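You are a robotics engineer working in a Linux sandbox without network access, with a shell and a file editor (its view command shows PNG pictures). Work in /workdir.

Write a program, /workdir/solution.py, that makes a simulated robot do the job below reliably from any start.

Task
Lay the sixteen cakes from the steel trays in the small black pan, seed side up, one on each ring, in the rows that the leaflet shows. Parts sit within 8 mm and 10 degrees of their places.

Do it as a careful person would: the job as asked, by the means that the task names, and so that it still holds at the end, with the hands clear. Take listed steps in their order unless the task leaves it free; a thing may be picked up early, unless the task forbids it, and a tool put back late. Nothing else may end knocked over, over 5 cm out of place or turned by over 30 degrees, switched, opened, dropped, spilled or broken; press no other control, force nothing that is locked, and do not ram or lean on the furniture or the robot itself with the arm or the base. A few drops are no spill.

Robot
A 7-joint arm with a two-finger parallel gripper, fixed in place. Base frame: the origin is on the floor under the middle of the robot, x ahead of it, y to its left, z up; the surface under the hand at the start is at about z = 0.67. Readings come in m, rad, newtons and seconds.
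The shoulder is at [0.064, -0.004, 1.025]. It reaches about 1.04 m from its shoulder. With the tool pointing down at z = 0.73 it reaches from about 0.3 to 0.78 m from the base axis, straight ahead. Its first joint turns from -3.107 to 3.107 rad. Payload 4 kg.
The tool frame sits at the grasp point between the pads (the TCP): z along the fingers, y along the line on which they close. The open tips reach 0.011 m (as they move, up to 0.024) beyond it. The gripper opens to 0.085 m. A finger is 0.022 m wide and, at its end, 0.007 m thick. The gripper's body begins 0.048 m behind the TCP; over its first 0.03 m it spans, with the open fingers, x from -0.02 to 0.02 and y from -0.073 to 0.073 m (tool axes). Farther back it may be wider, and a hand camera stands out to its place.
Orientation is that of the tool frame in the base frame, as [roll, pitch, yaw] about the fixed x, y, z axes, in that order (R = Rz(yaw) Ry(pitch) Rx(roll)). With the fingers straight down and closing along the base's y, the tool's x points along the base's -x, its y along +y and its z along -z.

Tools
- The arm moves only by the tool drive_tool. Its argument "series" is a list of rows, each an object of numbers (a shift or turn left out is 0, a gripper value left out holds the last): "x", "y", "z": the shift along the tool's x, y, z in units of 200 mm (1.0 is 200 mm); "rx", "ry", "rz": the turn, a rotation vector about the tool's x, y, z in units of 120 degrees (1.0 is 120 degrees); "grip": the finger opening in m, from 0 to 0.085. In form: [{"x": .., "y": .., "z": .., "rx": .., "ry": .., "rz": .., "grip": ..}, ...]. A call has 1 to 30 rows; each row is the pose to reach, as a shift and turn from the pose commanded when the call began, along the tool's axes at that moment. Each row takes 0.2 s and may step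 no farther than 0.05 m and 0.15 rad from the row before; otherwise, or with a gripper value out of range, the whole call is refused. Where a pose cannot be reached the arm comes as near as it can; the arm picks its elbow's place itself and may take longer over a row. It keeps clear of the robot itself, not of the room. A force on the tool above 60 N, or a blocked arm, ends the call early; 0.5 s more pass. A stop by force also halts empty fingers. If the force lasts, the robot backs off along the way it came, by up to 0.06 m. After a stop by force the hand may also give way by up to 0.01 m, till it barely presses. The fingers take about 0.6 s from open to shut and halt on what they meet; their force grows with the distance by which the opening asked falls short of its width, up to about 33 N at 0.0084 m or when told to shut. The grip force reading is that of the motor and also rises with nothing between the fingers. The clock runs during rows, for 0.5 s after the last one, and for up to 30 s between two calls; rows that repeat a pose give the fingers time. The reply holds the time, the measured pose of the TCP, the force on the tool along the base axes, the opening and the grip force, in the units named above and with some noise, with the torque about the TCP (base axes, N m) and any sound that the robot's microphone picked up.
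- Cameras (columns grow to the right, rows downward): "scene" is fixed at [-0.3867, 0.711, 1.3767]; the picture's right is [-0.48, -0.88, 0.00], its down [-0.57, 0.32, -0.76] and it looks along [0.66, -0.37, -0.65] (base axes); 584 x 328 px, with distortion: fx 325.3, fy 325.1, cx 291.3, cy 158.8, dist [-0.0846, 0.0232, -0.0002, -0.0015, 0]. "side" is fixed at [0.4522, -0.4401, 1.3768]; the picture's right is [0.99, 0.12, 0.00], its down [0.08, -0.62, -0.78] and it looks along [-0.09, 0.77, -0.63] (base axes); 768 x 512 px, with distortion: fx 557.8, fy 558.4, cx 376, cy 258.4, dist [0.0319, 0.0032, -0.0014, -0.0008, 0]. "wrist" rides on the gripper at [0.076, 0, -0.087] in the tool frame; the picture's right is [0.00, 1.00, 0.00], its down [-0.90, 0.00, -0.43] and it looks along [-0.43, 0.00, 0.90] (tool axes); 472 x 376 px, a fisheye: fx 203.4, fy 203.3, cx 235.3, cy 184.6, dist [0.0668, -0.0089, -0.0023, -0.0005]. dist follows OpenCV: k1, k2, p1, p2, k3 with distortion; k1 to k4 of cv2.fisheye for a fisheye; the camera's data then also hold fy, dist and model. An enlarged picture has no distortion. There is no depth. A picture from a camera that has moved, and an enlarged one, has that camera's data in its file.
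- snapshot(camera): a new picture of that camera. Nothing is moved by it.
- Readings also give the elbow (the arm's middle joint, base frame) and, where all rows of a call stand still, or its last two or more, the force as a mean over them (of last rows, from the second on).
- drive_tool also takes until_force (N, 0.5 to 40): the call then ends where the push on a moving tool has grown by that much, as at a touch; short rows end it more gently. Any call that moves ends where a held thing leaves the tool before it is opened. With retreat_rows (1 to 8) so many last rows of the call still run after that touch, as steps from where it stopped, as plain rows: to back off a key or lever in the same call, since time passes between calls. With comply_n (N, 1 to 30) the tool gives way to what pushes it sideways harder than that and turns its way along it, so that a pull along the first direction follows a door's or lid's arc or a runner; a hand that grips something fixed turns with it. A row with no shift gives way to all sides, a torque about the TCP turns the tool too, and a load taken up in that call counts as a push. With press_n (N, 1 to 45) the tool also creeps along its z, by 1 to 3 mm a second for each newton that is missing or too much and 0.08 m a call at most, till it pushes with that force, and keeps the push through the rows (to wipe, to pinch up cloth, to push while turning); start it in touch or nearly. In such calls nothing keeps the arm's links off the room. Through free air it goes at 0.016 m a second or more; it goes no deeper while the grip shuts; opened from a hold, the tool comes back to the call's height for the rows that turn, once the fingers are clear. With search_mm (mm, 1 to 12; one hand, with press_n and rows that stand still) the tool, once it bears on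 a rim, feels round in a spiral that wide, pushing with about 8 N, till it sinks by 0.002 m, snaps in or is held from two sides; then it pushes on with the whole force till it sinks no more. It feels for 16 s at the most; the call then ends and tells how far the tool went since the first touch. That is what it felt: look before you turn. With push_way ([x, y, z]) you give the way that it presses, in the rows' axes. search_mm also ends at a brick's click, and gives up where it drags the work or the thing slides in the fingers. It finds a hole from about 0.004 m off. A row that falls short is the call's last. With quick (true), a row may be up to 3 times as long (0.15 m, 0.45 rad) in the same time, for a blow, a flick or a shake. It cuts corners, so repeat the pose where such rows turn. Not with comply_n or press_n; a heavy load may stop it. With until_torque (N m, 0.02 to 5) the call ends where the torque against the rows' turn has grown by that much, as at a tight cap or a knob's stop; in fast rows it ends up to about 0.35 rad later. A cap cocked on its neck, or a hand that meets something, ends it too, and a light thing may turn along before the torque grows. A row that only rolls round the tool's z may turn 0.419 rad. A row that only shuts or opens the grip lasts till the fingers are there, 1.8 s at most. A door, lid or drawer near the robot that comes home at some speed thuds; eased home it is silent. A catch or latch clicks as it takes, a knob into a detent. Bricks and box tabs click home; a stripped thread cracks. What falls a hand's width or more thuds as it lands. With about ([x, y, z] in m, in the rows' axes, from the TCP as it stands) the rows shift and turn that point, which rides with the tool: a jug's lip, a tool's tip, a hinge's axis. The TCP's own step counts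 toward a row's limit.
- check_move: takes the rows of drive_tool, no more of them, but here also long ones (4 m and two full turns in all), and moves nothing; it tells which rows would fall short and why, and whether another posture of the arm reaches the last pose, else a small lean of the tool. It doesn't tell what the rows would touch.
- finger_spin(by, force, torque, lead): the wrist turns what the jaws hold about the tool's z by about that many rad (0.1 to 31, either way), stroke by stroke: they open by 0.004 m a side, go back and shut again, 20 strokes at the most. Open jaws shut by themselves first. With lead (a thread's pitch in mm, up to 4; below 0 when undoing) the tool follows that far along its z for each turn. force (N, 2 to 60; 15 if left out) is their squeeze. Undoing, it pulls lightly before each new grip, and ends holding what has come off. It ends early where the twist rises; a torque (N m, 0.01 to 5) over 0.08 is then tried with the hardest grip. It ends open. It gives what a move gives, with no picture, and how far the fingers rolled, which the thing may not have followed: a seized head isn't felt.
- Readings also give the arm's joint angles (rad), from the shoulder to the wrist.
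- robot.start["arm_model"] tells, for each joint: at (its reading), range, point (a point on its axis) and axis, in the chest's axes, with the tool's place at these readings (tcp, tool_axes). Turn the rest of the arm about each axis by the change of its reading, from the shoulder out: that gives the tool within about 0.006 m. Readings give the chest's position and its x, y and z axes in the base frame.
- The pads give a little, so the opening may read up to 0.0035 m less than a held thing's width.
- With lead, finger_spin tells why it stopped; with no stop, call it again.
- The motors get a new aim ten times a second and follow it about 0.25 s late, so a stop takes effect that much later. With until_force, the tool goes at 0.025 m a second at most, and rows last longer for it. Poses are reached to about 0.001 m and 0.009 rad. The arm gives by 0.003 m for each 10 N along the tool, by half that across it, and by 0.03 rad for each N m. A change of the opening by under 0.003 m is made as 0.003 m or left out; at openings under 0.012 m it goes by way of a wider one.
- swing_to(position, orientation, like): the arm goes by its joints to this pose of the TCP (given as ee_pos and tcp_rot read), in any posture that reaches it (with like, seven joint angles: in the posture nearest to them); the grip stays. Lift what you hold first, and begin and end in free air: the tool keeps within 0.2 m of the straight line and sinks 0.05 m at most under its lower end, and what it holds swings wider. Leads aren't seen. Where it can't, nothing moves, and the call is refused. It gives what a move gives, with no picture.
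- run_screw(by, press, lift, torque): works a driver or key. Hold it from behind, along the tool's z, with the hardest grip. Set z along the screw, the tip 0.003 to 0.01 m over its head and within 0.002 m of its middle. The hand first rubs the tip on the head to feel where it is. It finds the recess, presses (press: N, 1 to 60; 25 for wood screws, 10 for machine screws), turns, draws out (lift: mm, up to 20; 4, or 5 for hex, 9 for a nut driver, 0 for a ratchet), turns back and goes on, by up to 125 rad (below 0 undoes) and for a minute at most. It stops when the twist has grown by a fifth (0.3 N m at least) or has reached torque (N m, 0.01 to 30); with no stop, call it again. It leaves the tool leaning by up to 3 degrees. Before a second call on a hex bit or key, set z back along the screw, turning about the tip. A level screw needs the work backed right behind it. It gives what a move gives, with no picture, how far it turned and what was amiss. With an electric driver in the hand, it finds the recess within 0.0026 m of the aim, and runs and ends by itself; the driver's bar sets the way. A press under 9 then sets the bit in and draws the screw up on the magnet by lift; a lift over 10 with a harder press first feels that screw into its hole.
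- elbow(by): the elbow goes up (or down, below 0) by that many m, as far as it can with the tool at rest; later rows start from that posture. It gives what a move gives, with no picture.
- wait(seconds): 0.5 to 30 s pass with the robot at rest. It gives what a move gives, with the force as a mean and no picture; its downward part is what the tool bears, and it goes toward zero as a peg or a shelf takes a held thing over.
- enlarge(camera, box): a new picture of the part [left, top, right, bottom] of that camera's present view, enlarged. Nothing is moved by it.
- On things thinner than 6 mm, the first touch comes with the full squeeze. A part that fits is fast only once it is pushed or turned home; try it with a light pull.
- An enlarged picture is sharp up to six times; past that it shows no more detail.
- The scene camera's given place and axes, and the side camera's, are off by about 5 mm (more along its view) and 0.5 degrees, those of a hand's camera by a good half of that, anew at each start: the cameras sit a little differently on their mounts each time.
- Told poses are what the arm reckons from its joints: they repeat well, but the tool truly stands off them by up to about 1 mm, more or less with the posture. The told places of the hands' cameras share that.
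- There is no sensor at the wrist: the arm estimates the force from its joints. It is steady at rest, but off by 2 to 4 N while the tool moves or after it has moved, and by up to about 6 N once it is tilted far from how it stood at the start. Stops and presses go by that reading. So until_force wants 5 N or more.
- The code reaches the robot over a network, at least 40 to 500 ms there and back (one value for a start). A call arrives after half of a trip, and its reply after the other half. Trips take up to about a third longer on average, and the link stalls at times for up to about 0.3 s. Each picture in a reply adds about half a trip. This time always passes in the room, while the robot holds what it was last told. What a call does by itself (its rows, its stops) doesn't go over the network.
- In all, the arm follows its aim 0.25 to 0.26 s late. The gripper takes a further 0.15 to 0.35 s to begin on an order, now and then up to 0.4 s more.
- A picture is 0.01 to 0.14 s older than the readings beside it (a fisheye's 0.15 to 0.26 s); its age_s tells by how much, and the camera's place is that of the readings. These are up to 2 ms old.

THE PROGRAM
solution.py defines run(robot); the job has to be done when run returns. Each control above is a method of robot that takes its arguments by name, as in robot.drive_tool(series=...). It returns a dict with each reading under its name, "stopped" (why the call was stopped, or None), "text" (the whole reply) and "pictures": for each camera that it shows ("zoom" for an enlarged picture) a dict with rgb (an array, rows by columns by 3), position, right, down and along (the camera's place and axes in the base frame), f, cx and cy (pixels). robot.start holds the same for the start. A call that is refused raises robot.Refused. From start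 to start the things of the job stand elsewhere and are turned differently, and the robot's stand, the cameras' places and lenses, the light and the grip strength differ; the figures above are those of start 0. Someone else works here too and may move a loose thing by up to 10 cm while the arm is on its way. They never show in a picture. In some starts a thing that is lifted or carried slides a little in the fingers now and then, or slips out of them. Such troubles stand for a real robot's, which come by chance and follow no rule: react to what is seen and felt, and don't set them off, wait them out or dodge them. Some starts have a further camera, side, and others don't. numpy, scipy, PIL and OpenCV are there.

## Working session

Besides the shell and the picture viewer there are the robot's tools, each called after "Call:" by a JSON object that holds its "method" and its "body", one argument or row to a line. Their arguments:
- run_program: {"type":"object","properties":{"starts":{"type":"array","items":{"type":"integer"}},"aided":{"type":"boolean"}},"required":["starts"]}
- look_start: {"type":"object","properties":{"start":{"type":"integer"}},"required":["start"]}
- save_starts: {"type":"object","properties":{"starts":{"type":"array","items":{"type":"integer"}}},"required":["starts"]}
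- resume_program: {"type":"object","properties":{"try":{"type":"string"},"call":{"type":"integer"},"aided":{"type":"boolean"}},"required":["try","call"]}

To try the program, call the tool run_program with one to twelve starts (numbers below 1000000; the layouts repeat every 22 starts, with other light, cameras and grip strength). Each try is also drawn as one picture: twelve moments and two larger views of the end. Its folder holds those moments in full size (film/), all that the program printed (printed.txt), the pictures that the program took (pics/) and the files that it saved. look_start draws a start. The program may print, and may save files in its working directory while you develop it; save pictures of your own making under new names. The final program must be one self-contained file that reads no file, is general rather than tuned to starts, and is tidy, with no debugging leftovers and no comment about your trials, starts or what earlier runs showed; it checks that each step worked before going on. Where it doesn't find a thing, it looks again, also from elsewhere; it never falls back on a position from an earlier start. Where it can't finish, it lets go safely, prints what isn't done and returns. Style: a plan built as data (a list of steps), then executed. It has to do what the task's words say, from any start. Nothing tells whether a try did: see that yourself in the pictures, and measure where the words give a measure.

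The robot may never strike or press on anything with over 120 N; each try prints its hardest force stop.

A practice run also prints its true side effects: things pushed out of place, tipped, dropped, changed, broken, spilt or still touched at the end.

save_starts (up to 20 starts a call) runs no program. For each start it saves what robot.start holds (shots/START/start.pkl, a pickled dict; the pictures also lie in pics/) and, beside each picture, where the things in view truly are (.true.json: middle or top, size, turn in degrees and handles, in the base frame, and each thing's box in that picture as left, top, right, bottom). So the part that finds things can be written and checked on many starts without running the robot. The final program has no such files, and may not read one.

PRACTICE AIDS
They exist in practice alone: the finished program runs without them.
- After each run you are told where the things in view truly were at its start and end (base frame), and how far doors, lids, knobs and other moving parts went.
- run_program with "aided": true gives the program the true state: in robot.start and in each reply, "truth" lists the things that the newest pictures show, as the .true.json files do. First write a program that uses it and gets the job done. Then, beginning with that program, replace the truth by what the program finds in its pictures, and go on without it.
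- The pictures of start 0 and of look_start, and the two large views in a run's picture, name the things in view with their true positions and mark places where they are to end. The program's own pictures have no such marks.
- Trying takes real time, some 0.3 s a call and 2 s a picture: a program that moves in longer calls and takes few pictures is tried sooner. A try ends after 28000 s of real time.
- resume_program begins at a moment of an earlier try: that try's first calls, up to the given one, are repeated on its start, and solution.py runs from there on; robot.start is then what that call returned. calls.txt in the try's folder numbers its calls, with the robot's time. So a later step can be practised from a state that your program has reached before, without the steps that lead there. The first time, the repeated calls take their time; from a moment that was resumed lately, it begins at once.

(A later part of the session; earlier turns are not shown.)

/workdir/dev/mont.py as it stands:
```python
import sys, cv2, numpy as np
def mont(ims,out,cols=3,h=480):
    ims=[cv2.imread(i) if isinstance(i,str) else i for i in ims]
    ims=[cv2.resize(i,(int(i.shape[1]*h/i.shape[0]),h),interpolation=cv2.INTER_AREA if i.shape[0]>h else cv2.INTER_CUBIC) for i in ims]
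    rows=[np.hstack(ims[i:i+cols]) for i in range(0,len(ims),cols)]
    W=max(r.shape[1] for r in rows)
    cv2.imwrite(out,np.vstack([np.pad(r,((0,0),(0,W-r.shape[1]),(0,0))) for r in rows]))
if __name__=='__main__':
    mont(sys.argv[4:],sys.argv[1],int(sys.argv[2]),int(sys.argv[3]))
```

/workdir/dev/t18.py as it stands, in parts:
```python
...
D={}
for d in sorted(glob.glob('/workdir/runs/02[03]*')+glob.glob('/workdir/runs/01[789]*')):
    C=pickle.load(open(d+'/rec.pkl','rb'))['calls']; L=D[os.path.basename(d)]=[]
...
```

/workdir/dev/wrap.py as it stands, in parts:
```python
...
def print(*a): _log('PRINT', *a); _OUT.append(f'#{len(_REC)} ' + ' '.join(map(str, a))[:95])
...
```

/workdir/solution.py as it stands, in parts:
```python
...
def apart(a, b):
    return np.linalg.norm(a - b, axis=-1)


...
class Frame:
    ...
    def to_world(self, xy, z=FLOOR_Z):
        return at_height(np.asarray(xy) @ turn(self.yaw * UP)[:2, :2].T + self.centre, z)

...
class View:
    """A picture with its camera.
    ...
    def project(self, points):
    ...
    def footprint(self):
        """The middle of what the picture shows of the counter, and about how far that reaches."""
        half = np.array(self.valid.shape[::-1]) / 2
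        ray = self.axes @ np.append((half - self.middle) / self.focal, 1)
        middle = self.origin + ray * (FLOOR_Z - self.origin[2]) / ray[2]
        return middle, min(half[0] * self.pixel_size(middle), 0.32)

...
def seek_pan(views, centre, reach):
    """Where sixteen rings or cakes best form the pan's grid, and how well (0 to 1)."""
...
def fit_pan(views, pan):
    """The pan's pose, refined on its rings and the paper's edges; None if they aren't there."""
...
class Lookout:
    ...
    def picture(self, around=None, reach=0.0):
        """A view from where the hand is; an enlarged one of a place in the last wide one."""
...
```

```bash
cd /workdir && cat solution.py | sed -n 1081,1580p
```

```text
        if stop:
            raise (LostTouch if "left the tool" in stop else Trouble)(f"a move was {stop}")

    def drive(self, poses, opening=None, **options):
        grip = {} if opening is None else {"grip": opening}
        self.opening = opening or self.opening
        for k in range(0, len(poses), 30):
            part = poses[k:k + 30]
            rows = [np.append(shift / 0.2, twist / (120 * DEG)).tolist()
                    for shift, twist in (step_between(self.aim, pose) for pose in part)]
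            self.command("drive_tool", **options, series=[
                dict(zip(("x", "y", "z", "rx", "ry", "rz"), row), **grip) for row in rows])
            shift, twist = map(np.linalg.norm, step_between(self.pose, part[-1]))
            if shift > 0.006 or twist > 0.04:
                raise Trouble(f"the hand fell short by {shift:.3f} m and {twist:.2f} rad")
            self.aim = between(part[-1], self.pose, 0.5)

    def follow(self, path, pace=1.0, opening=None, **options):
        """Go through the poses, easing in and out, and come to rest."""
        path = [self.aim] + path
        spans = [max(np.linalg.norm(shift) / 0.044, np.linalg.norm(twist) / 0.125, 1e-6) / pace
                 for shift, twist in map(step_between, path, path[1:])]
        count = np.arange(int(sum(spans)) + 3)
        speeds = np.minimum(np.minimum(count, count[::-1]) + 1, 3)
        times = np.interp(np.cumsum(speeds) / speeds.sum() * sum(spans),
                          np.cumsum([0] + spans), np.arange(len(path)))
        poses = [between(path[int(t)], path[int(t) + 1], t % 1) for t in times[:-1]]
        self.drive(poses + path[-1:] * 2, opening, **options)

    def lower(self, pose):
        """Go straight there, slowly, and stop at a touch. A load may touch down a little early."""
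        try:
            self.follow([pose], pace=0.3, until_force=8)
        except Trouble:
            if not self.closed or apart(self.pose.position, pose.position) > 0.002:
                raise

    def grip(self, narrower=0.0):
        """Close lightly, and make sure during a very slow first lift that the jaws are at rest.

        On a soft thing they may hunt to and fro, which would drop it. Then they open and try a
        slightly different width, and at last a looser one.
        """
        pose, opening = self.aim, self.opening
        first_lift = [Pose(pose.position + 0.00015 * k * UP, pose.rotation) for k in range(12)]
        for looser, _ in product((0, 0, 0.0004), self.holds):
            with suppress(LostTouch):
                self.drive([pose], self.holds[0] + looser - narrower)
                self.drive(first_lift)
                if -0.002 < self.reading["opening"] - self.opening < 0.00085:
                    return
            self.holds = self.holds[1:] + self.holds[:1]
            self.release(pose, opening)
        raise Trouble("the fingers don't come to rest on the cake")

    def release(self, pose, opening):
        for _ in range(4):
            with suppress(LostTouch):
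                self.drive([pose], opening)
                if self.reading["opening"] > opening - 0.003:
                    return
        raise Trouble("the fingers don't open")

    def raise_elbow(self):
        if abs(self.reading["joint angles"][2]) > 0.6:
            with suppress(Trouble):
                self.command("elbow", by=0.3)

    def swing_up(self, heading):
        """Rise over everything, then take the plain posture that looks down toward the heading."""
        position, rotation = self.pose
        reach = min(apart(position[:2], SHOULDER[:2]), 0.55)
        over = at_height(SHOULDER + reach * level(azimuth(position)), 1.05)
        with suppress(Trouble):
            self.follow([Pose(at_height(position, max(position[2], 0.78)), rotation),
                         Pose(over, rotation)], opening=GRIP_WIDE)
        if self.pose.position[2] < 0.98:
            raise Trouble("the hand can't rise")
        position = at_height(SHOULDER + 0.42 * level(heading), 1.08)
        rotation = tool_rotation(heading, 20 * DEG)
        self.command("swing_to", position=position.tolist(),
                     orientation=Rotation.from_matrix(rotation).as_euler("xyz").tolist(),
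                     like=posture(position[None], rotation[None])[0][0].tolist())


# ---------------------------------------------------------------- looking round

class Lookout:
    """Takes the hand camera round the counter and keeps what is known of the kitchen fresh."""

    SWIVELS = (0, 40 * DEG, -40 * DEG)

    def __init__(self, arm, kitchen):
        self.arm, self.kitchen = arm, kitchen
        self.mount, self.cast = np.zeros(6), None
        self.wide = None        # the last view that wasn't enlarged

    def picture(self, around=None, reach=0.0):
        """A view from where the hand is; an enlarged one of a place in the last wide one."""
        if around is None:
            picture = self.arm.ask("snapshot", camera="wrist")["pictures"]["wrist"]
            view = self.wide = View(picture, self.mount, self.cast)
        else:
            half = min(reach / self.wide.pixel_size(around), 120)
            middle = np.clip(self.wide.project(around), half,
                             np.array(self.wide.valid.shape[::-1]) - half - 1)
            box = np.append(middle - half, middle + half).astype(int).tolist()
            picture = self.arm.ask("enlarge", camera="wrist", box=box)["pictures"]["zoom"]
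            view = View(picture, self.mount, self.cast)
        view.hide_hand(*self.arm.pose, self.arm.reading["opening"])
        return view

    def look_at(self, target, distance, heading, tilt=20 * DEG):
        pose = viewpoint(self.kitchen, target, distance, heading, tilt)
        self.arm.raise_elbow()
        self.arm.follow(route(self.kitchen, self.arm.aim, pose, GRIP_WIDE, None), opening=GRIP_WIDE)
        return self.picture()

    def survey(self, attempt):
        """Find everything anew. Later attempts look from elsewhere, and more closely."""
        swivels = np.roll(self.SWIVELS, -attempt)
        if self.kitchen.pan is None or self.arm.wound_up:
            self.search_pan()
        self.read_leaflet()
        if self.cast is None:
            self.calibrate()
        views = self.find_pan(swivels) + self.find_tray(1, swivels) + self.find_tray(-1, swivels)
        self.find_cakes(views, attempt)

    def search_pan(self):
        ahead = azimuth(self.arm.pose.position)
        for swivel in (0, 0.7, -0.7, -1.4, 1.4):
            self.arm.swing_up(np.clip(ahead + swivel, -2.9, 2.9))
            view = self.picture()
            pan, likeness = seek_pan([view], view.origin, 0.5)
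            if likeness > 0.4:
                self.kitchen.pan = pan
                return
        raise Trouble("the pan isn't to be seen")

    def read_leaflet(self):
        pan = self.kitchen.pan
        for aside, distance in ((0.05, 0.47), (-0.07, 0.52), (0.15, 0.55)):
            view = self.look_at(pan.to_world((0.29, aside)), distance, pan.yaw, 40 * DEG)
            reading = read_rows(view, pan)
            if reading:
                self.kitchen.leaflet, self.kitchen.rows = reading
                return
        self.kitchen.pan = None
        raise Trouble("the leaflet can't be read")

    def calibrate(self):
        """Measure the camera's mount and colour cast on the pan's printed paper."""
        pan = self.kitchen.pan
        views = [self.look_at(pan.to_world((0, 0)), distance, pan.yaw + swivel * DEG, tilt * DEG)
                 for distance, swivel, tilt in
                 ((0.33, 0, 20), (0.26, 75, 0), (0.2, 0, 0), (0.26, -75, 0), (0.24, -60, 35))]
        pan = seek_pan(views[:1], pan.centre, 0.12)[0]
        mount = fit_mount(views, pan)
        if mount is None:
            self.kitchen.pan = None
            raise Trouble("the views of the pan don't agree")
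        self.kitchen.pan, self.mount, self.cast = pan, mount, views[0].cast

    def find_pan(self, swivels):
        pan = self.kitchen.pan
        for swivel in swivels:
            view = self.look_at(pan.to_world((-0.03, 0)), 0.34, pan.yaw + swivel, 15 * DEG)
            rough, likeness = seek_pan([view], pan.centre, 0.14)
            if likeness > 0.3:
                centred, pan = apart(rough.centre, pan.centre) < 0.03, rough
                self.kitchen.pan = fit_pan([view], pan)
                if self.kitchen.pan and centred:
                    quarters = pan.to_world(list(product((-0.066, 0.066), (-0.084, 0.084))))
                    return [view] + [self.picture(place, 0.115) for place in quarters]
                self.kitchen.pan = pan
        self.kitchen.pan = None
        raise Trouble("the pan isn't where it was")

    def find_tray(self, side, swivels):
        pan = self.kitchen.pan
        guess = self.kitchen.trays.get(side, Frame(pan.to_world((0.04, side * 0.36))[:2], pan.yaw))
        for swivel, distance in zip(swivels, (0.35, 0.42, 0.47)):
            view = self.look_at(guess.to_world((0, 0)), distance, guess.yaw + swivel)
            tray = seek_tray(view, pan, side)
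            if tray:
                halves = [self.picture(tray.to_world((x, 0)), 0.115) for x in (-0.07, 0.07)]
                self.kitchen.trays[side] = fit_tray(halves, tray)
                return [view] + halves
        raise Trouble("a tray isn't to be seen")

    def find_cakes(self, views, attempt):
        """Take lone flat cakes from the overviews; look round any others from three sides."""
        self.hide_leaflet(views)
        fits = resting_cakes(views, [UP])
        likely = replace(self.kitchen, cakes=[cake for cake in fits if fits[cake] > 0.35][:CAKES])
        for cake in likely.cakes:
            cake.face = read_best_face(views, cake)
        cakes = lone = [cake for cake in likely.cakes if fits[cake] > 0.42 and cake.face
                        and likely.without(cake).distance(cake.centre) > CAKE_RADIUS + 0.002]
        if len(lone) < CAKES:
            evident = [cake for cake, match in fits.items() if match > 0.45]
            fits.update(resting_cakes([view.without(evident) for view in views],
                                      level(np.arange(0, 180, 20) * DEG)))
        doubtful = sorted((cake for cake in fits if cake not in lone), key=fits.get, reverse=True)
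        count = 2 * (CAKES - len(lone)) + 3 + 3 * attempt
        for suspect in doubtful[:count] + lone[::-1][:2 + 4 * attempt]:
            explained = any(apart(suspect.centre[:2], cake.centre[:2]) < 0.022 for cake in cakes)
            if len(cakes) < CAKES and (suspect in cakes or not explained):
                cakes = self.examine(suspect.centre, cakes)
        self.recall_faces(cakes)
        self.kitchen.cakes = cakes

    def hide_leaflet(self, views):
        """Its printed cakes are not to be taken for real ones."""
        leaflet = self.kitchen.leaflet
        corners = leaflet_shape(list(product((0, LEAFLET_LENGTH),
                                             (-LEAFLET_HALF_WIDTH, LEAFLET_HALF_WIDTH))))
        corners = stood_at([np.append(leaflet.centre, leaflet.yaw)], corners)[0]
        for view in views:
            view.hide(wire_points(corners, 6), 2)

    def recall_faces(self, cakes):
        """A cake whose face can't be read now keeps the one it had, if it still lies as it did."""
        for cake, old in product(cakes, self.kitchen.cakes):
            if (cake.face is None and apart(cake.centre, old.centre) < 0.02
                    and abs(cake.axis @ old.axis) > 0.9):
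                cake.axis, cake.face = cake.axis * np.sign(cake.axis @ old.axis), old.face

    def examine(self, place, cakes):
        """The cakes, with those about this place measured from three sides."""
        views = []
        for side in (120, 0, -120):
            with suppress(Trouble):
                self.look_at(place, 0.31, azimuth(place) + side * DEG, 40 * DEG)
                views.append(self.picture(place, 0.09))
        if len(views) < 2:
            return cakes
        others = [cake for cake in cakes if apart(cake.centre[:2], place[:2]) > 0.048]
        found = cakes_near(views, place, others)
        for cake in found:
            if cake.axis[2] < 0.2:
                facings = [unit(view.origin - cake.centre) @ cake.axis for view in views]
                cake.axis = cake.axis * np.sign(max(facings, key=abs))
            cake.face = read_best_face(views, cake)
        return others + found


# ---------------------------------------------------------------- the job

Step = namedtuple("Step", "action cake ring", defaults=[None])


def hemming_in(kitchen, cake):
    """The laid cakes that have to make way before the fingers can get at this one."""
    others = kitchen.without(cake)
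    if any(np.isfinite(holds(others, cake.centre[None], cake.axis[None], grip)[0].cost)
           for grip in GRIPS):
        return []
    return [other for other in others.cakes
            if kitchen.in_place(other) and apart(other.centre, cake.centre) < 0.07]


def make_plan(kitchen):
    """The steps that can be told from what is known. A turned cake shows its kind only later."""
    def order(cake):
        return -round(cake.centre[2], 3), apart(cake.centre[:2], kitchen.pan.centre)

    loose = sorted((cake for cake in kitchen.cakes if not kitchen.in_place(cake)), key=order)
    places = {cake: cake.centre for cake in kitchen.cakes}
    laying, turning = [], []
    for cake in loose:
        for other in hemming_in(kitchen, cake):
            if other in places:
                laying.append(Step("set_down_flat", other))
                del places[other]
        del places[cake]
        free = [k for k, ring in enumerate(kitchen.rings) if kitchen.rows[k // 4] == cake.face
                and all(apart(ring, place) > 2 * CAKE_RADIUS + 0.002 for place in places.values())]
        if cake.flat and free:
            # The middle of a row is filled first, so that no cake is carried over laid ones.
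            aside = kitchen.pan.to_local(cake.centre)[1]
            aside = aside if kitchen.in_pan(cake) else np.clip(aside, -0.06, 0.06)
            ring = free[np.abs(RING_GRID[free, 1] - aside).argmin()]
            laying.append(Step("lay_on_ring", cake, ring))
            places[cake] = kitchen.rings[ring]
        elif not cake.flat or kitchen.in_pan(cake):
            laying.append(Step("set_down_flat", cake))
        elif cake.face == "plain":
            turning += [Step("stand_on_edge", cake), Step("set_down_flat", cake)]
    return laying + turning


class Cook:
    """Carries out the steps. A cake is turned over by way of its edge, where it is taken anew."""

    def __init__(self, robot):
        self.arm, self.kitchen = Arm(robot), Kitchen()
        self.lookout = Lookout(self.arm, self.kitchen)
        self.load = None        # the cake in the hand, in the tool frame

    def lay_on_ring(self, step):
        others = self.kitchen.without(step.cake)
        self.carry(step.cake, ring_goals(others, step.ring), GRIPS, step.ring)

    def stand_on_edge(self, step):
        others = self.kitchen.without(step.cake)
        self.carry(step.cake, edge_goals(others, step.cake.centre), SLANTED_GRIPS)

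    def set_down_flat(self, step):
        """On a tray; a cake that stands on its edge goes onto its plain face if there is a way."""
        cake = step.cake
        goals = flat_goals(self.kitchen.without(cake), cake.centre)
        if abs(cake.axis[2]) < 0.4:
            if cake.face == "plain":
                cake.axis, cake.face = -cake.axis, None
            with suppress(NoWay):
                return self.carry(cake, goals, GRIPS)
            cake.axis, cake.face = -cake.axis, None
        return self.carry(cake, goals, GRIPS)

    def carry(self, cake, goals, grips, ring=None):
        others = self.kitchen.without(cake)
        move = plan_move(others, cake.centre, cake.axis, goals, grips)
        if move is None and cake.flat and others.distance(cake.centre) < CAKE_RADIUS + 0.012:
            self.slide_free(cake)
            move = plan_move(others, cake.centre, cake.axis, goals, grips)
        if move is None:
            raise NoWay("there is no room for the fingers")
        pick, place = move
        pick = self.pick_up(cake, pick)
        try:
            self.put_down(cake, place, ring)
        except Trouble:
            if self.load:
                self.put_down(cake, pick)
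            raise

    def slide_free(self, cake):
        """Pinch a cake by its free side and slide it out of its corner."""
        slide = plan_slide(self.kitchen.without(cake), cake)
        if slide is None:
            raise NoWay("the cake is hemmed in")
        hold, shift = slide
        self.reach(cake, hold)
        pinched_at = max(abs(hold.offset[0]) - PAD_HALF, 0)
        self.arm.grip(narrower=pinched_at ** 2 / CAKE_RADIUS)
        with suppress(LostTouch):
            self.arm.lower(Pose(self.arm.aim.position + shift, self.arm.aim.rotation))
        cake.centre = at_height(self.arm.aim.position + hold.rotation @ hold.offset, cake.centre[2])
        self.arm.release(self.arm.aim, GRIP_NARROW)
        self.rise()
        self.sight(cake, 0.012)

    def hover(self, pose, opening=None):
        """Go to the lowest safe place over a pose."""
        wide = opening or self.arm.opening
        end = self.kitchen.above(pose, wide, self.load)
        self.arm.raise_elbow()
        self.arm.follow(route(self.kitchen, self.arm.aim, end, wide, self.load),
                        0.8 if self.load else 1.0, opening)

    def rise(self):
        self.arm.follow([self.kitchen.above(self.arm.aim, self.arm.opening, self.load)], pace=0.5)

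    def loaded(self, move, *arguments):
        """Make a move with the cake. So light a grip may pass for a lost one: look, and go on."""
        for _ in range(6):
            try:
                move(*arguments)
                return
            except LostTouch:
                self.see_load()
        raise Trouble("the cake sits too loosely in the fingers")

    def see_load(self):
        """Measure how the cake sits in the fingers; gives the view and the cake as it hangs."""
        view = self.lookout.picture()
        position, rotation = self.arm.pose
        held = Cake(position + rotation @ self.load.centre, rotation @ self.load.axis)
        held, match = fit_held(view, held, rotation, self.arm.reading["opening"])
        if match < (0.1 if self.arm.feels_cake else 0.3):
            self.load = None
            raise Trouble("there is no cake between the fingers")
        self.load = Cake((held.centre - position) @ rotation, held.axis @ rotation)
        return view.without([held]), held

    def sight(self, cake, tolerance):
        """Measure the cake anew from close by; it has to be about where it is thought to be."""
        view = self.lookout.picture()
        centre, axis, match = fit_resting([view], cake.centre, cake.axis, 0.6 * tolerance)
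        if match < 0.22 or apart(centre, cake.centre) > tolerance:
            raise Trouble("a cake isn't seen where it should be")
        cake.centre, cake.axis = centre, axis
        return view

    def check_free(self, view, place):
        """No cake that isn't known may lie about the place."""
        view = view.without(self.kitchen.cakes)
        for other in likely_places(view, place, 0.076):
            if apart(other, place) < 0.072 and fit_resting([view], other)[2] > 0.48:
                raise Trouble("a cake has got into the way")

    def reach(self, cake, hold):
        """Bring the open fingers round the cake where it is now seen; gives the hold as made."""
        self.hover(hold.pose, hold.opening)
        self.check_free(self.sight(cake, 0.006), cake.centre)
        swivel = np.arctan2(np.cross(hold.axis, cake.axis)[2], hold.axis[:2] @ cake.axis[:2] + 0.05)
        hold = hold._replace(centre=cake.centre, axis=cake.axis,
                             rotation=turn(swivel * UP) @ hold.rotation)
        self.arm.lower(hold.pose)
        return hold

    def pick_up(self, cake, hold):
        hold = self.reach(cake, hold)
        position, rotation = self.arm.pose
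        self.arm.grip()
        self.load = Cake((cake.centre - position) @ rotation * (1, 0, 1), cake.axis @ rotation)
        self.kitchen.cakes.remove(cake)
        self.loaded(self.rise)
        if not self.arm.feels_cake:
            self.see_load()
        return hold

    def put_down(self, cake, hold, ring=None):
        self.loaded(self.hover, Pose(hold.centre - hold.rotation @ self.load.centre, hold.rotation))
        (view, held), goal = self.see_load(), hold.centre
        if ring is not None:
            pan = fit_pan([view.without(self.kitchen.cakes)], self.kitchen.pan)
            if pan is None or apart(pan.to_world(RING_GRID[ring], goal[2]), goal) > 0.004:
                raise Trouble("the pan isn't seen where it should be")
            goal = pan.to_world(RING_GRID[ring], goal[2])
        self.check_free(view, goal)
        position, rotation = self.arm.pose
        position = position + goal - held.centre
        tips = (hand_points(self.arm.opening) @ rotation[2]).min()
        position[2] = max(position[2] + 0.0005, FLOOR_Z - tips)
        self.loaded(self.arm.lower, Pose(position, rotation))
        self.load, cake.centre, cake.axis = None, goal, hold.axis
        self.kitchen.cakes.append(cake)
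        self.arm.release(self.arm.aim, hold.opening)
        self.rise()
        self.sight(cake, 0.008 if cake.flat else 0.025)     # on its edge it may roll a little

    def let_go(self):
        """After trouble: set down what is still held where the hand is, open, and rise."""
        if self.load:
            position, rotation = self.arm.pose
            lowest = rotation[2] @ self.load.centre - cake_extent(rotation[2] @ self.load.axis)
            down = Pose(at_height(position, FLOOR_Z + 0.001 - lowest), rotation)
            with suppress(Trouble):
                self.loaded(self.arm.lower, down)
        self.load = None
        with suppress(Trouble):
            if self.arm.closed:
                self.arm.release(self.arm.aim, GRIP_NARROW)
        with suppress(Trouble):
            self.rise()

    def withdraw(self):
        self.let_go()
        with suppress(Trouble):
            self.arm.swing_up(azimuth(self.arm.pose.position))

    def execute(self, plan):
        """Do the steps up to the first trouble; tells how many of them worked."""
        done = 0
        for step in plan:
            try:
                getattr(self, step.action)(step)
                done += 1
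            except NoWay as reason:
                print(f"{step.action} is put off: {reason}")
            except Trouble as trouble:
                print(f"{step.action} failed: {trouble}")
                self.let_go()
                break
        return done


def run(robot):
    cook = Cook(robot)
    unfilled, fruitless = range(CAKES), 0
    for _ in range(MOST_ROUNDS):
        try:
            cook.lookout.survey(attempt=fruitless)
            unfilled, plan = cook.kitchen.unfilled_rings(), make_plan(cook.kitchen)
        except Trouble as trouble:
            print(f"looking round failed: {trouble}")
            plan = []
        if not unfilled:
            print("Done: all sixteen cakes lie on their rings, seed side up.")
            break
        fruitless = 0 if cook.execute(plan) else fruitless + 1
        if fruitless > MOST_FRUITLESS_ROUNDS:
            break
    cook.withdraw()
    for ring in unfilled:
        print(f"Not done: ring {ring % 4 + 1} from the left in row {ring // 4 + 1} from the back "
              "hasn't been seen with its cake on it.")
```

```bash
cd /workdir && cat runs/025_start2021/pics/420_zoom.json; echo; cat runs/025_start2021/pics/422_wrist.json; echo; tail -25 runs/025_start2021/calls.txt | cut -c1-200; ls runs/025_start2021/film; for d in runs/025_*; do echo == $d; cat $d/printed.txt; tail -1 $d/calls.txt | cut -c1-100; done
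```

```text
{"position": [0.4257, -0.2434, 1.0132], "right": [-0.7068, -0.7074, 0.0006], "down": [-0.6953, 0.6949, 0.184], "along": [-0.1305, 0.1297, -0.9829], "f": 492.2, "cx": 412.0, "cy": 563.7, "age_s": 0.251}
{"position": [0.6617, -0.0057, 1.0204], "right": [-0.707, -0.7072, -0.0002], "down": [-0.7038, 0.7035, 0.0994], "along": [-0.0701, 0.0704, -0.995], "f": 203.4, "cx": 235.3, "cy": 184.6, "fy": 203.3, "dist": [0.0668, -0.0089, -0.0023, -0.0005], "model": "fisheye", "age_s": 0.251}
357 788.4 s drive_tool
358 788.8 s snapshot
359 792.2 s drive_tool
360 793.7 s drive_tool
361 795.5 s drive_tool
362 795.9 s snapshot
363 799.5 s drive_tool
364 799.9 s snapshot
365 802.8 s drive_tool
366 803.2 s snapshot
367 803.8 s enlarge
368 804.4 s enlarge
369 805.0 s enlarge
370 805.5 s enlarge
371 808.9 s drive_tool
372 809.3 s snapshot
373 810.0 s enlarge
374 810.6 s enlarge
375 815.8 s drive_tool
376 816.1 s snapshot
377 816.8 s enlarge
378 817.4 s enlarge
379 821.7 s drive_tool
380 823.9 s drive_tool
381 826.2 s swing_to
00_0s.png
01_43s.png
02_70s.png
03_109s.png
04_144s.png
05_208s.png
06_259s.png
07_363s.png
08_457s.png
09_631s.png
10_742s.png
11_826s.png
== runs/025_start13650
Done: all sixteen cakes lie on their rings, seed side up.
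542 974.3 s swing_to
== runs/025_start141421
Done: all sixteen cakes lie on their rings, seed side up.
383 715.4 s swing_to
== runs/025_start2021
Done: all sixteen cakes lie on their rings, seed side up.
381 826.2 s swing_to
== runs/025_start271828
lay_on_ring failed: a cake isn't seen where it should be
Done: all sixteen cakes lie on their rings, seed side up.
394 929.7 s swing_to
== runs/025_start27183
Done: all sixteen cakes lie on their rings, seed side up.
378 714.3 s swing_to
== runs/025_start314159
Done: all sixteen cakes lie on their rings, seed side up.
406 757.1 s swing_to
== runs/025_start4807
Done: all sixteen cakes lie on their rings, seed side up.
390 766.2 s swing_to
== runs/025_start577215
Done: all sixteen cakes lie on their rings, seed side up.
387 786.6 s swing_to
== runs/025_start58214
Done: all sixteen cakes lie on their rings, seed side up.
500 916.4 s swing_to
== runs/025_start693147
lay_on_ring failed: there is no cake between the fingers
Done: all sixteen cakes lie on their rings, seed side up.
434 780.5 s swing_to
== runs/025_start866025
lay_on_ring failed: a cake isn't seen where it should be
looking round failed: a move was stopped in row 11: the arm was blocked (arm near the robot's body); the commanded pose is now the measured one
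Done: all sixteen cakes lie on their rings, seed side up.
423 755.4 s swing_to
== runs/025_start90417
Done: all sixteen cakes lie on their rings, seed side up.
439 763.0 s swing_to
```

```bash
cd /workdir && cat > dev/endp.py <<'EOF'
"""End check from pics/ alone: endp.py 'NNN*'"""
import sys, glob, json, os
sys.path.insert(0,'/workdir')
from solution import *
ims=[]
for d in sorted(glob.glob('/workdir/runs/'+sys.argv[1])):
    fs=sorted(glob.glob(d+'/pics/*.png'), key=lambda f:int(os.path.basename(f).split('_')[0]))
    num={int(os.path.basename(f).split('_')[0]):f for f in fs}
    z=[n for n,f in num.items() if 'zoom' in f]
    q=[n for n in z if all(m in z for m in range(n-3,n))][-1]
    def view(n):
        p=json.load(open(num[n][:-4]+'.json')); p['rgb']=cv2.imread(num[n])[...,::-1].copy(); return View(p)
    wide=view(max(n for n in num if n<q-3))
    pan,_=seek_pan([wide],wide.footprint()[0],0.2); pan=fit_pan([wide],pan) or pan
    loc=np.stack(np.meshgrid(np.arange(.145,-.145,-.0008),np.arange(.185,-.185,-.0008),indexing='ij'),-1)
    P=pan.to_world(loc,.685); im=np.zeros(P.shape[:2]+(3,),np.uint8); best=np.full(P.shape[:2],9.)
    for n in range(q-3,q+1):
        v=view(n); px=v.project(P).astype(np.float32); a=cv2.remap(v.picture['rgb'][...,::-1].copy(),px,None,cv2.INTER_AREA)
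        dd=apart(P,v.footprint()[0]); m=(dd<best)&(a.sum(-1)>0); im[m]=a[m]; best[m]=dd[m]
    cv2.putText(im,d.split('start')[-1],(2,16),0,.6,(0,255,0),2); ims.append(im)
while len(ims)%4: ims.append(0*ims[0])
cv2.imwrite('/workdir/v/endp.png',np.vstack([np.hstack(ims[i:i+4]) for i in range(0,len(ims),4)]))
EOF
python3 dev/endp.py '025*' && echo ok
```

```text
ok
```

View /workdir/v/endp.png

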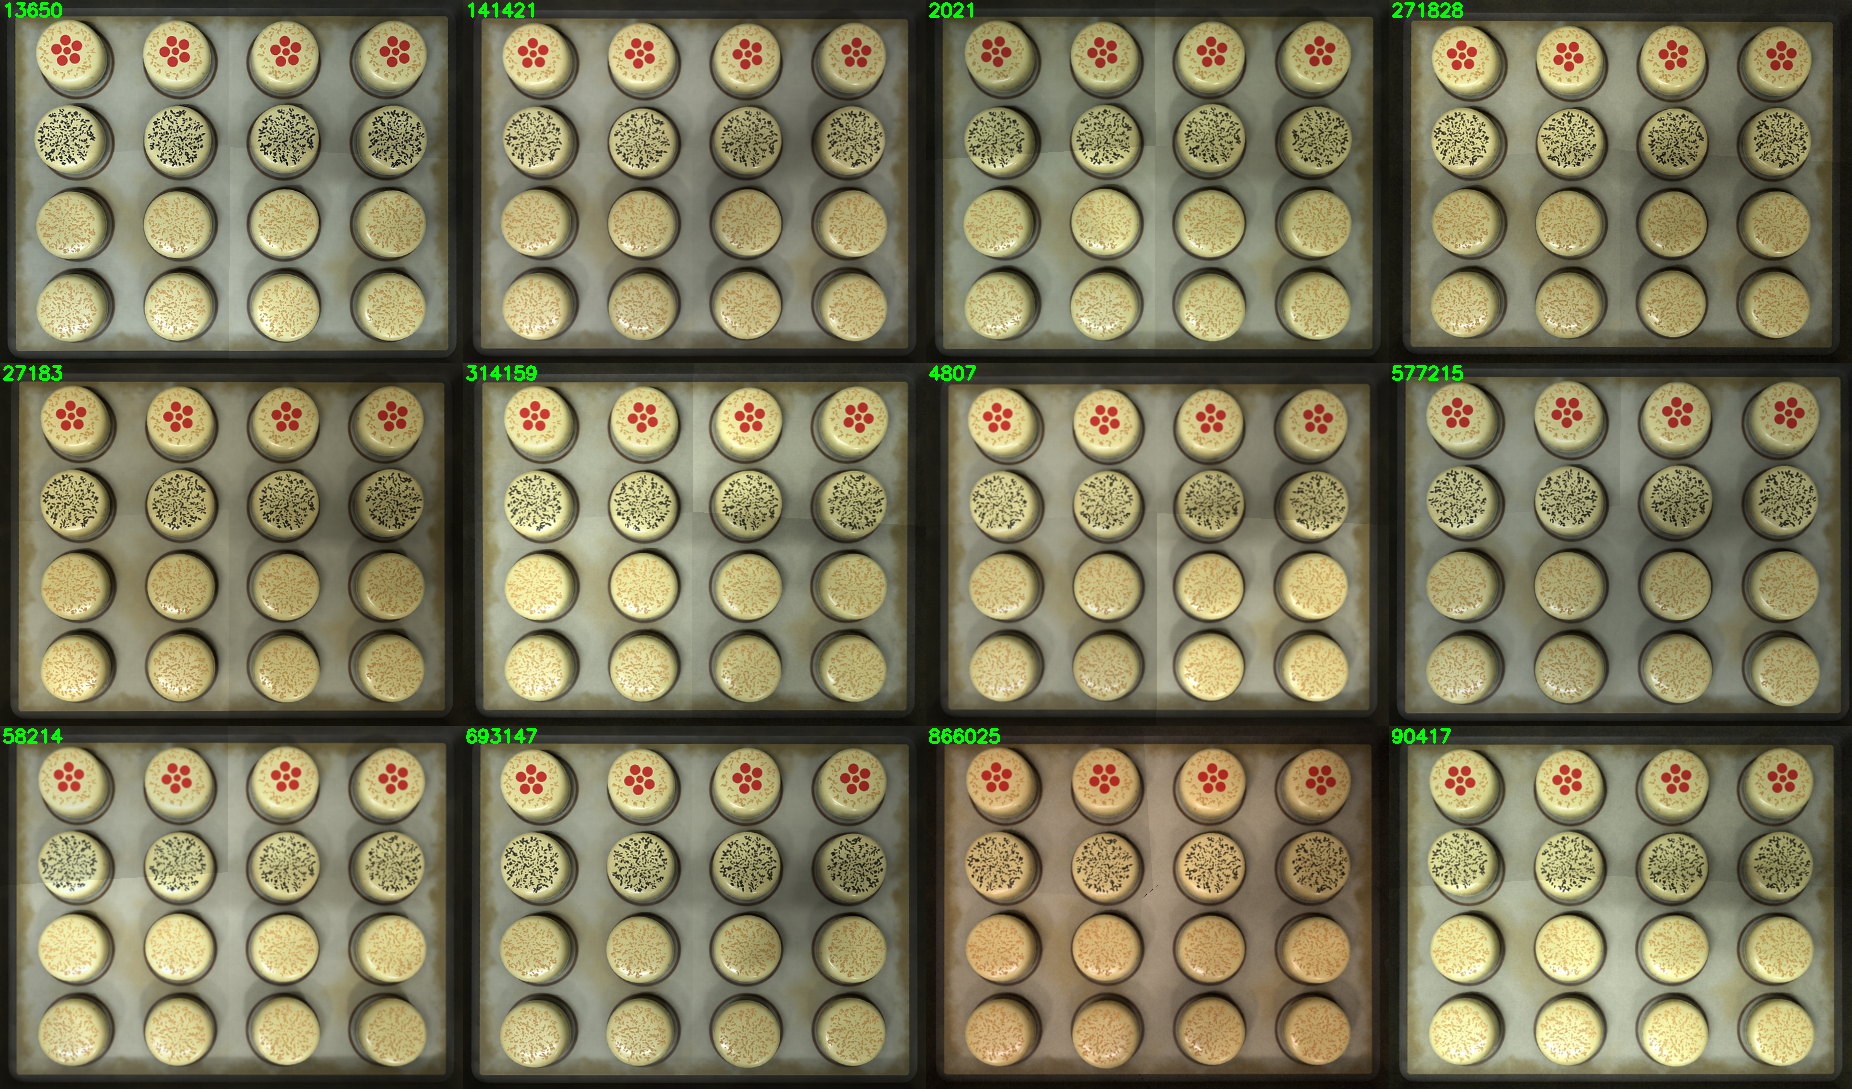

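```bash
cd /workdir && grep -n -v -E 's (drive_tool|snapshot|enlarge)$' runs/025_start866025/calls.txt | head -20; echo; grep -n -v -E 's (drive_tool|snapshot|enlarge)$' runs/025_start693147/calls.txt | head; echo; grep -n -v -E 's (drive_tool|snapshot|enlarge)$' runs/025_start271828/calls.txt | head
cat > dev/seq.py <<'EOF'
import sys,glob,json,os,numpy as np
d='/workdir/runs/'+sys.argv[1]
fs=sorted(glob.glob(d+'/pics/*.json'), key=lambda f:int(os.path.basename(f).split('_')[0]))
calls=[l.split() for l in open(d+'/calls.txt')]
print(''.join({'drive_tool':'d','snapshot':'S','enlarge':'Z'}.get(c[3],'?') for c in calls))
print(len(fs), sum(c[3] in('snapshot','enlarge') for c in calls))
print(' '.join(os.path.basename(f)[:5] for f in fs))
EOF
python3 dev/seq.py 025_start866025
```

```text
2:2 9.6 s swing_to
16:16 30.6 s elbow
23:23 36.8 s elbow
212:212 366.3 s elbow
219:219 381.0 s elbow
227:227 399.6 s elbow
236:236 421.6 s elbow
243:243 434.2 s elbow
259:259 470.2 s elbow
288:288 531.6 s elbow
295:295 547.3 s elbow
303:303 565.9 s elbow
310:310 580.9 s elbow
318:318 599.1 s elbow
321:321 605.0 s elbow
423:423 755.4 s swing_to

2:2 8.6 s swing_to
16:16 31.1 s elbow
23:23 36.8 s elbow
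32:32 52.1 s elbow
249:249 431.1 s elbow
257:257 450.0 s elbow
270:270 476.9 s elbow
283:283 507.1 s elbow
294:294 532.1 s elbow
302:302 549.1 s elbow

2:2 10.0 s swing_to
16:16 39.3 s elbow
23:23 50.0 s elbow
187:187 415.9 s elbow
206:206 463.5 s elbow
213:213 482.6 s elbow
220:220 501.1 s elbow
227:227 518.2 s elbow
235:235 542.7 s elbow
242:242 559.1 s elbow
d?SdSdSdSdSdSdS?dSZZZZ?dSZZdSZZdSdddddSdddSdSdddddSdddSdSddSdSZZZZdSZZdSZZdSdddddSdddSdSddddddddSdddSdSdddddSdddSdSdddddSdddSdSdddddSdddSdSdddddSdddSdSdddddSdddSdSdddddSdddSdSdddddSdddSdSdddddSdddSdSdddddddSdddS?dSdddd?ddSdddS?dSdddddd?dSdddS?dSddddddddSdddS?dSdddddSdddSdSdddddddddSdddS?dSdddd?ddSdddS?dSdddd?ddSdddS?dS?dSZZZZdSZZdSZZdSdddddddddddSdddSdSddddddddSdddSdSddddddddSdddSdSdddddSdddSdSdSZZZZddSdSZZZZdSZZdSZZdd?
136 133
000_w 000_s 000_s 004_w 006_w 009_w 011_w 014_w 016_w 019_w 023_w 024_z 025_z 026_z 027_z 031_w 032_z 033_z 036_w 037_z 038_z 041_w 048_w 053_w 056_w 063_w 068_w 071_w 074_w 077_w 078_z 079_z 080_z 081_z 083_w 084_z 085_z 088_w 089_z 090_z 093_w 100_w 105_w 107_w 118_w 123_w 125_w 132_w 137_w 139_w 146_w 151_w 153_w 160_w 164_w 167_w 173_w 178_w 180_w 187_w 191_w 194_w 200_w 205_w 207_w 214_w 218_w 220_w 227_w 231_w 234_w 242_w 247_w 250_w 259_w 263_w 267_w 277_w 281_w 284_w 294_w 298_w 302_w 308_w 312_w 315_w 325_w 330_w 333_w 341_w 346_w 349_w 358_w 362_w 365_w 368_w 369_z 370_z 371_z 372_z 374_w 375_z 376_z 378_w 379_z 380_z 383_w 395_w 399_w 401_w 411_w 415_w 417_w 426_w 431_w 433_w 439_w 443_w 445_w 447_w 448_z 449_z 450_z 451_z 455_w 457_w 458_z 459_z 460_z 461_z 463_w 464_z 465_z 467_w 468_z 469_z
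```

View /workdir/runs/025_start866025/film.png

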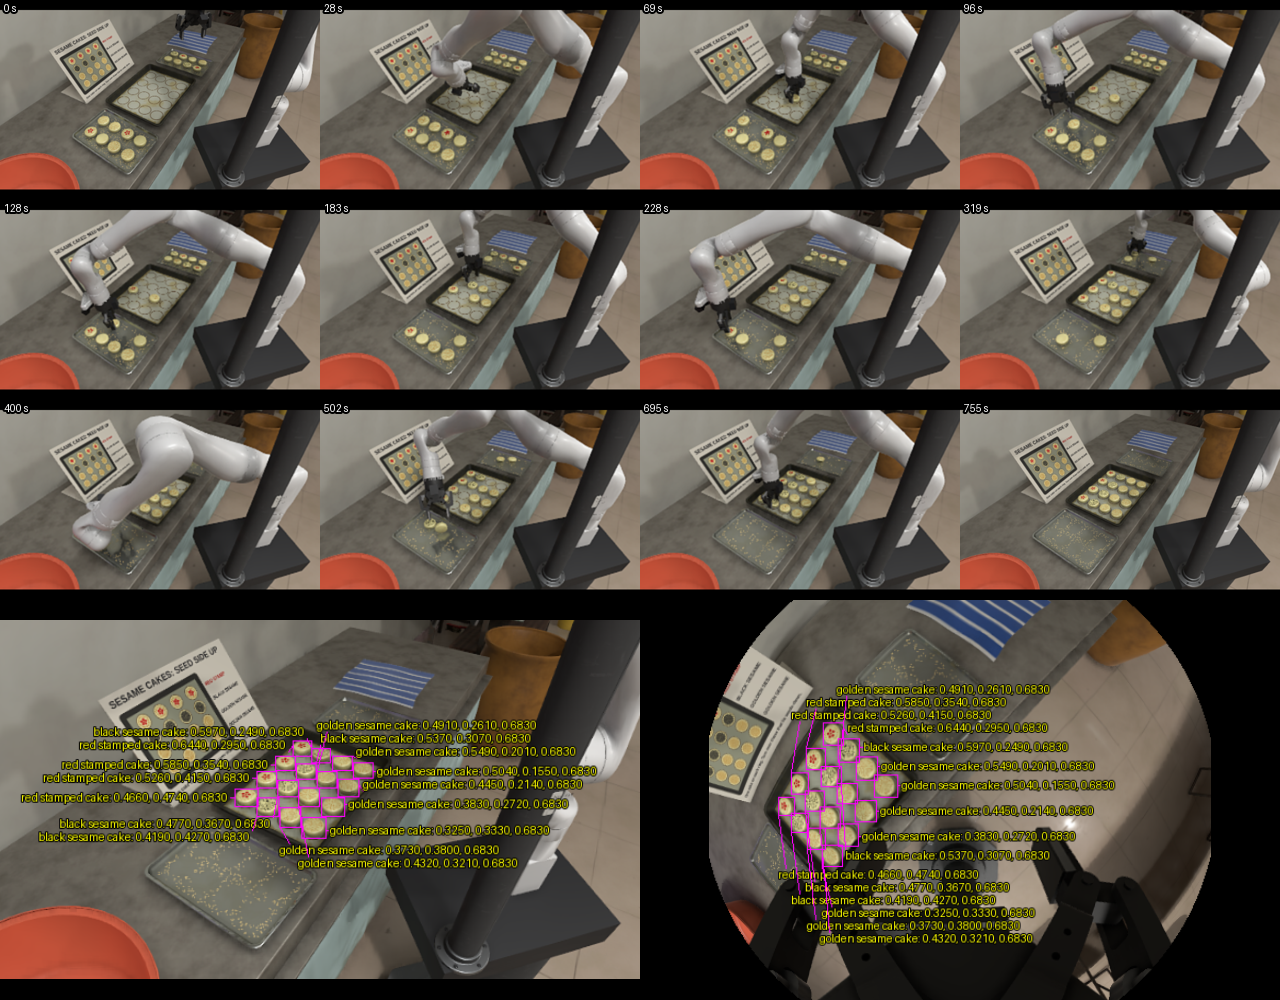

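```bash
cd /workdir && cp solution.py dev/final_025.py && sed -n 396,408p runs/025_start866025/calls.txt && cat > solution.py <<'EOF'
def run(robot):
    r = robot.start
    print(r["text"])
    for k in ("ee_pos", "tcp_rot", "joint angles", "elbow", "ft_force", "moment", "stopped"):
        print(k, r.get(k))
    robot.snapshot(camera="scene")
    try:
        robot.snapshot(camera="side")
    except robot.Refused as e:
        print(e)
EOF
```

```text
396 722.2 s drive_tool
397 722.3 s snapshot
398 724.8 s drive_tool
399 724.9 s snapshot
400 725.1 s enlarge
401 725.2 s enlarge
402 725.3 s enlarge
403 725.5 s enlarge
404 728.3 s drive_tool
405 731.2 s drive_tool
406 731.2 s snapshot
407 734.1 s drive_tool
408 734.2 s snapshot
```

Call:
{"method": "resume_program", "body": {
  "try": "025_start866025",
  "call": 404
}}

```text
start 866025: the program ran to its end; ended at 729 s after 2 calls; force stops 0; side effects: none; picture: runs/026_start866025/film.png
truly, at the start (base frame, m): red stamped cake middle [0.238, 0.479, 0.683], turned -1.0 degrees; red stamped cake middle [0.635, 0.013, 0.683], turned -159.0 degrees; red stamped cake middle [0.786, 0.051, 0.683], turned -79.0 degrees; red stamped cake middle [0.284, 0.631, 0.683], turned -12.0 degrees; black sesame cake middle [0.686, 0.059, 0.683], turned 156.0 degrees; black sesame cake middle [0.19, 0.433, 0.683], turned -37.0 degrees; black sesame cake middle [0.836, 0.096, 0.683], turned -136.0 degrees; black sesame cake middle [0.235, 0.584, 0.683], turned 154.0 degrees; golden sesame cake middle [0.136, 0.49, 0.683], turned -137.0 degrees; golden sesame cake middle [0.739, 0.005, 0.683], turned -147.0 degrees; golden sesame cake middle [0.336, 0.575, 0.683], turned 11.0 degrees; golden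 sesame cake middle [0.784, 0.153, 0.683], turned 11.0 degrees; golden sesame cake middle [0.688, -0.045, 0.683], turned -51.0 degrees; golden sesame cake middle [0.185, 0.538, 0.683], turned 96.0 degrees; golden sesame cake middle [0.735, 0.106, 0.683], turned -146.0 degrees; golden sesame cake middle [0.288, 0.529, 0.683], turned 43.0 degrees
truly, at the end (base frame, m): red stamped cake middle [0.526, 0.415, 0.683], turned 10.0 degrees; red stamped cake middle [0.585, 0.354, 0.683], turned -93.0 degrees; red stamped cake middle [0.644, 0.295, 0.683], turned -59.0 degrees; red stamped cake middle [0.466, 0.474, 0.683], turned -22.0 degrees; black sesame cake middle [0.537, 0.307, 0.683], turned -174.0 degrees; black sesame cake middle [0.477, 0.367, 0.683], turned -78.0 degrees; black sesame cake middle [0.597, 0.249, 0.683], turned 124.0 degrees; black sesame cake middle [0.419, 0.427, 0.683], turned 157.0 degrees; golden sesame cake middle [0.325, 0.333, 0.683], turned -168.0 degrees; golden sesame cake middle [0.549, 0.201, 0.683], turned -166.0 degrees; golden sesame cake middle [0.383, 0.272, 0.683], turned -43.0 degrees; golden sesame cake middle [0.504, 0.155, 0.683], turned 135.0 degrees; golden sesame cake middle [0.445, 0.214, 0.683], turned -31.0 degrees; golden sesame cake middle [0.373, 0.38, 0.683], turned 75.0 degrees; golden sesame cake middle [0.491, 0.261, 0.683], turned -115.0 degrees; golden sesame cake middle [0.432, 0.321, 0.683], turned 12.0 degrees
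clock: 728.3
ee_pos: [0.1827, 0.4664, 0.9124]
tcp_rot: [-3.141, -0.348, 0.754]
ft_force: [1.2, -0.5, 0.1]
moment: [0.02, 0.13, 0.18]
opening: 0.0852
grasp_force: 0.1
joint angles: [1.682, 0.401, 0.309, 1.911, 0.168, 0.576, -0.787]
elbow: [0.047, 0.166, 1.411]
joints allow a turn about the tool's z of: [0.0, -4.712]
chest position: [-0.0001, 0.0001, 1.0248]
chest axes: [[1.0, 0.0, 0.0], [0.0, 1.0, 0.0], [0.0, 0.0, 1.0]]
stops so far: 1
stopped in row 11: the arm was blocked (arm near the robot's body); the commanded pose is now the measured one
ee_pos [0.1827, 0.4664, 0.9124]
tcp_rot [-3.141, -0.348, 0.754]
joint angles [1.682, 0.401, 0.309, 1.911, 0.168, 0.576, -0.787]
elbow [0.047, 0.166, 1.411]
ft_force [1.2, -0.5, 0.1]
moment [0.02, 0.13, 0.18]
stopped stopped in row 11: the arm was blocked (arm near the robot's body); the commanded pose is now the measured one
```

```bash
cd /workdir && cp solution.py dev/probe1.py && cp dev/final_025.py solution.py && md5sum solution.py && ls -t runs | head -2
```

```text
e18d12ed4186b885891748d2dbfe73e4  solution.py
026_start866025
025_start13650
```

```bash
cd /workdir && md5sum solution.py && ls runs/026_start866025/pics && cat runs/025_start866025/pics/447_wrist.json && echo && cat runs/025_start866025/pics/463_wrist.json; echo; grep -rl "robot's body" runs/*/printed.txt; sed -n 1,60p dev/rp.py
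```

```text
e18d12ed4186b885891748d2dbfe73e4  solution.py
454_scene.json
454_scene.png
455_side.json
455_side.png
{"position": [0.4552, 0.2839, 1.0127], "right": [0.7088, -0.7054, -0.0], "down": [-0.6946, -0.6979, 0.1746], "along": [-0.1232, -0.1238, -0.9846], "f": 203.4, "cx": 235.3, "cy": 184.6, "fy": 203.3, "dist": [0.0668, -0.0089, -0.0023, -0.0005], "model": "fisheye", "age_s": 0.233}
{"position": [0.2321, 0.4885, 1.0209], "right": [0.9933, -0.115, 0.0035], "down": [-0.1148, -0.9885, 0.098], "along": [-0.0078, -0.0977, -0.9952], "f": 203.4, "cx": 235.3, "cy": 184.6, "fy": 203.3, "dist": [0.0668, -0.0089, -0.0023, -0.0005], "model": "fisheye", "age_s": 0.208}
runs/025_start866025/printed.txt
runs/026_start866025/printed.txt
"""replay helpers: python3 dev/rp.py RUN n1 n2 ... -> v/a.png"""
import sys,pickle,re,glob; sys.path.insert(0,'/workdir/dev')
from core import *
import core
from mont import mont
np.set_printoptions(suppress=True,linewidth=200,precision=3)
class Run:
    def __init__(s,name):
        s.dir=glob.glob(f'/workdir/runs/{name}')[0]; d=pickle.load(open(s.dir+'/rec.pkl','rb')); s.calls=[None]+d['calls']; s.start=d['start']; s.log=open(s.dir+'/log.txt').read()
        m=re.findall(r'fit_mount (\(.*\))',s.log); m=eval(m[-1]) if m else ([0]*3,[0]*3); s.mount=np.r_[np.array(m[0])/1e3,np.array(m[1])*DEG]
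        s.pics=[n for n,c in enumerate(s.calls) if c and c.get('reply',{}).get('pictures')]
        s.cast=None; s.cast=s.view(s.pics[2]).cast
    def reading(s,n):
        while 'ee_pos' not in s.calls[n].get('reply',{}): n-=1
        return s.calls[n]['reply']
    def pose(s,n):
        r=s.reading(n); return Pose(np.array(r['ee_pos']),Rotation.from_euler('xyz',r['tcp_rot']).as_matrix())
    def view(s,n):
        v=View(list(s.calls[n]['reply']['pictures'].values())[0],s.mount,s.cast); v.hide_hand(*s.pose(n),s.reading(n)['opening']); return v
    def truth(s,n): return s.calls[n]['reply'].get('truth') or []
    def draw(s,n,cakes=(),k=2):
        v=s.view(n); im=cv2.resize(v.picture['rgb'][...,::-1].copy(),None,fx=k,fy=k,interpolation=cv2.INTER_CUBIC)
        for c,a in cakes:
            for p in v.project(outline(v,np.array(c)[None],unit(np.array(a,float))[None])[0][0]): cv2.circle(im,tuple(np.round((p+.5)*k-.5).astype(int).tolist()),1,(255,0,255),-1)
        cv2.putText(im,str(n),(8,34),0,1.1,(0,255,0),2); return im
    def fits(s,n):
        t=re.search(r'^#%d .*\n((?:[^#].*\n)*)'%n,s.log,re.M).group(1)
        return [(np.array(eval(x)[0])/1e3,eval(x)[3]) for x in re.findall(r'fit_resting (\(.*\))',t)]
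if __name__=='__main__':
    r=Run(sys.argv[1]); ns=list(map(int,sys.argv[2:])); mont([r.draw(n,r.fits(n)) for n in ns],'/workdir/v/a.png',3 if len(ns)!=4 else 2,400 if len(ns)>4 or len(ns)==3 else 520)
def kitchen_of(r,upto=None):
    log=r.log if upto is None else r.log[:r.log.index('\n#%d '%upto)]
    w='fit_tray' if 'fit_tray' in log else 'seek_tray'
    def fr(n,i=-1):
        x=eval(re.findall(n+r' (\(.*\))',log)[i]); return Frame(np.array(x[0])/1e3,float(x[1 if len(x)<4 else 3])*DEG)
    return Kitchen(pan=fr('fit_pan'),trays={1:fr(w,-2),-1:fr(w)},leaflet=fr('read_rows'),rows=['red','black','golden','golden'])
```

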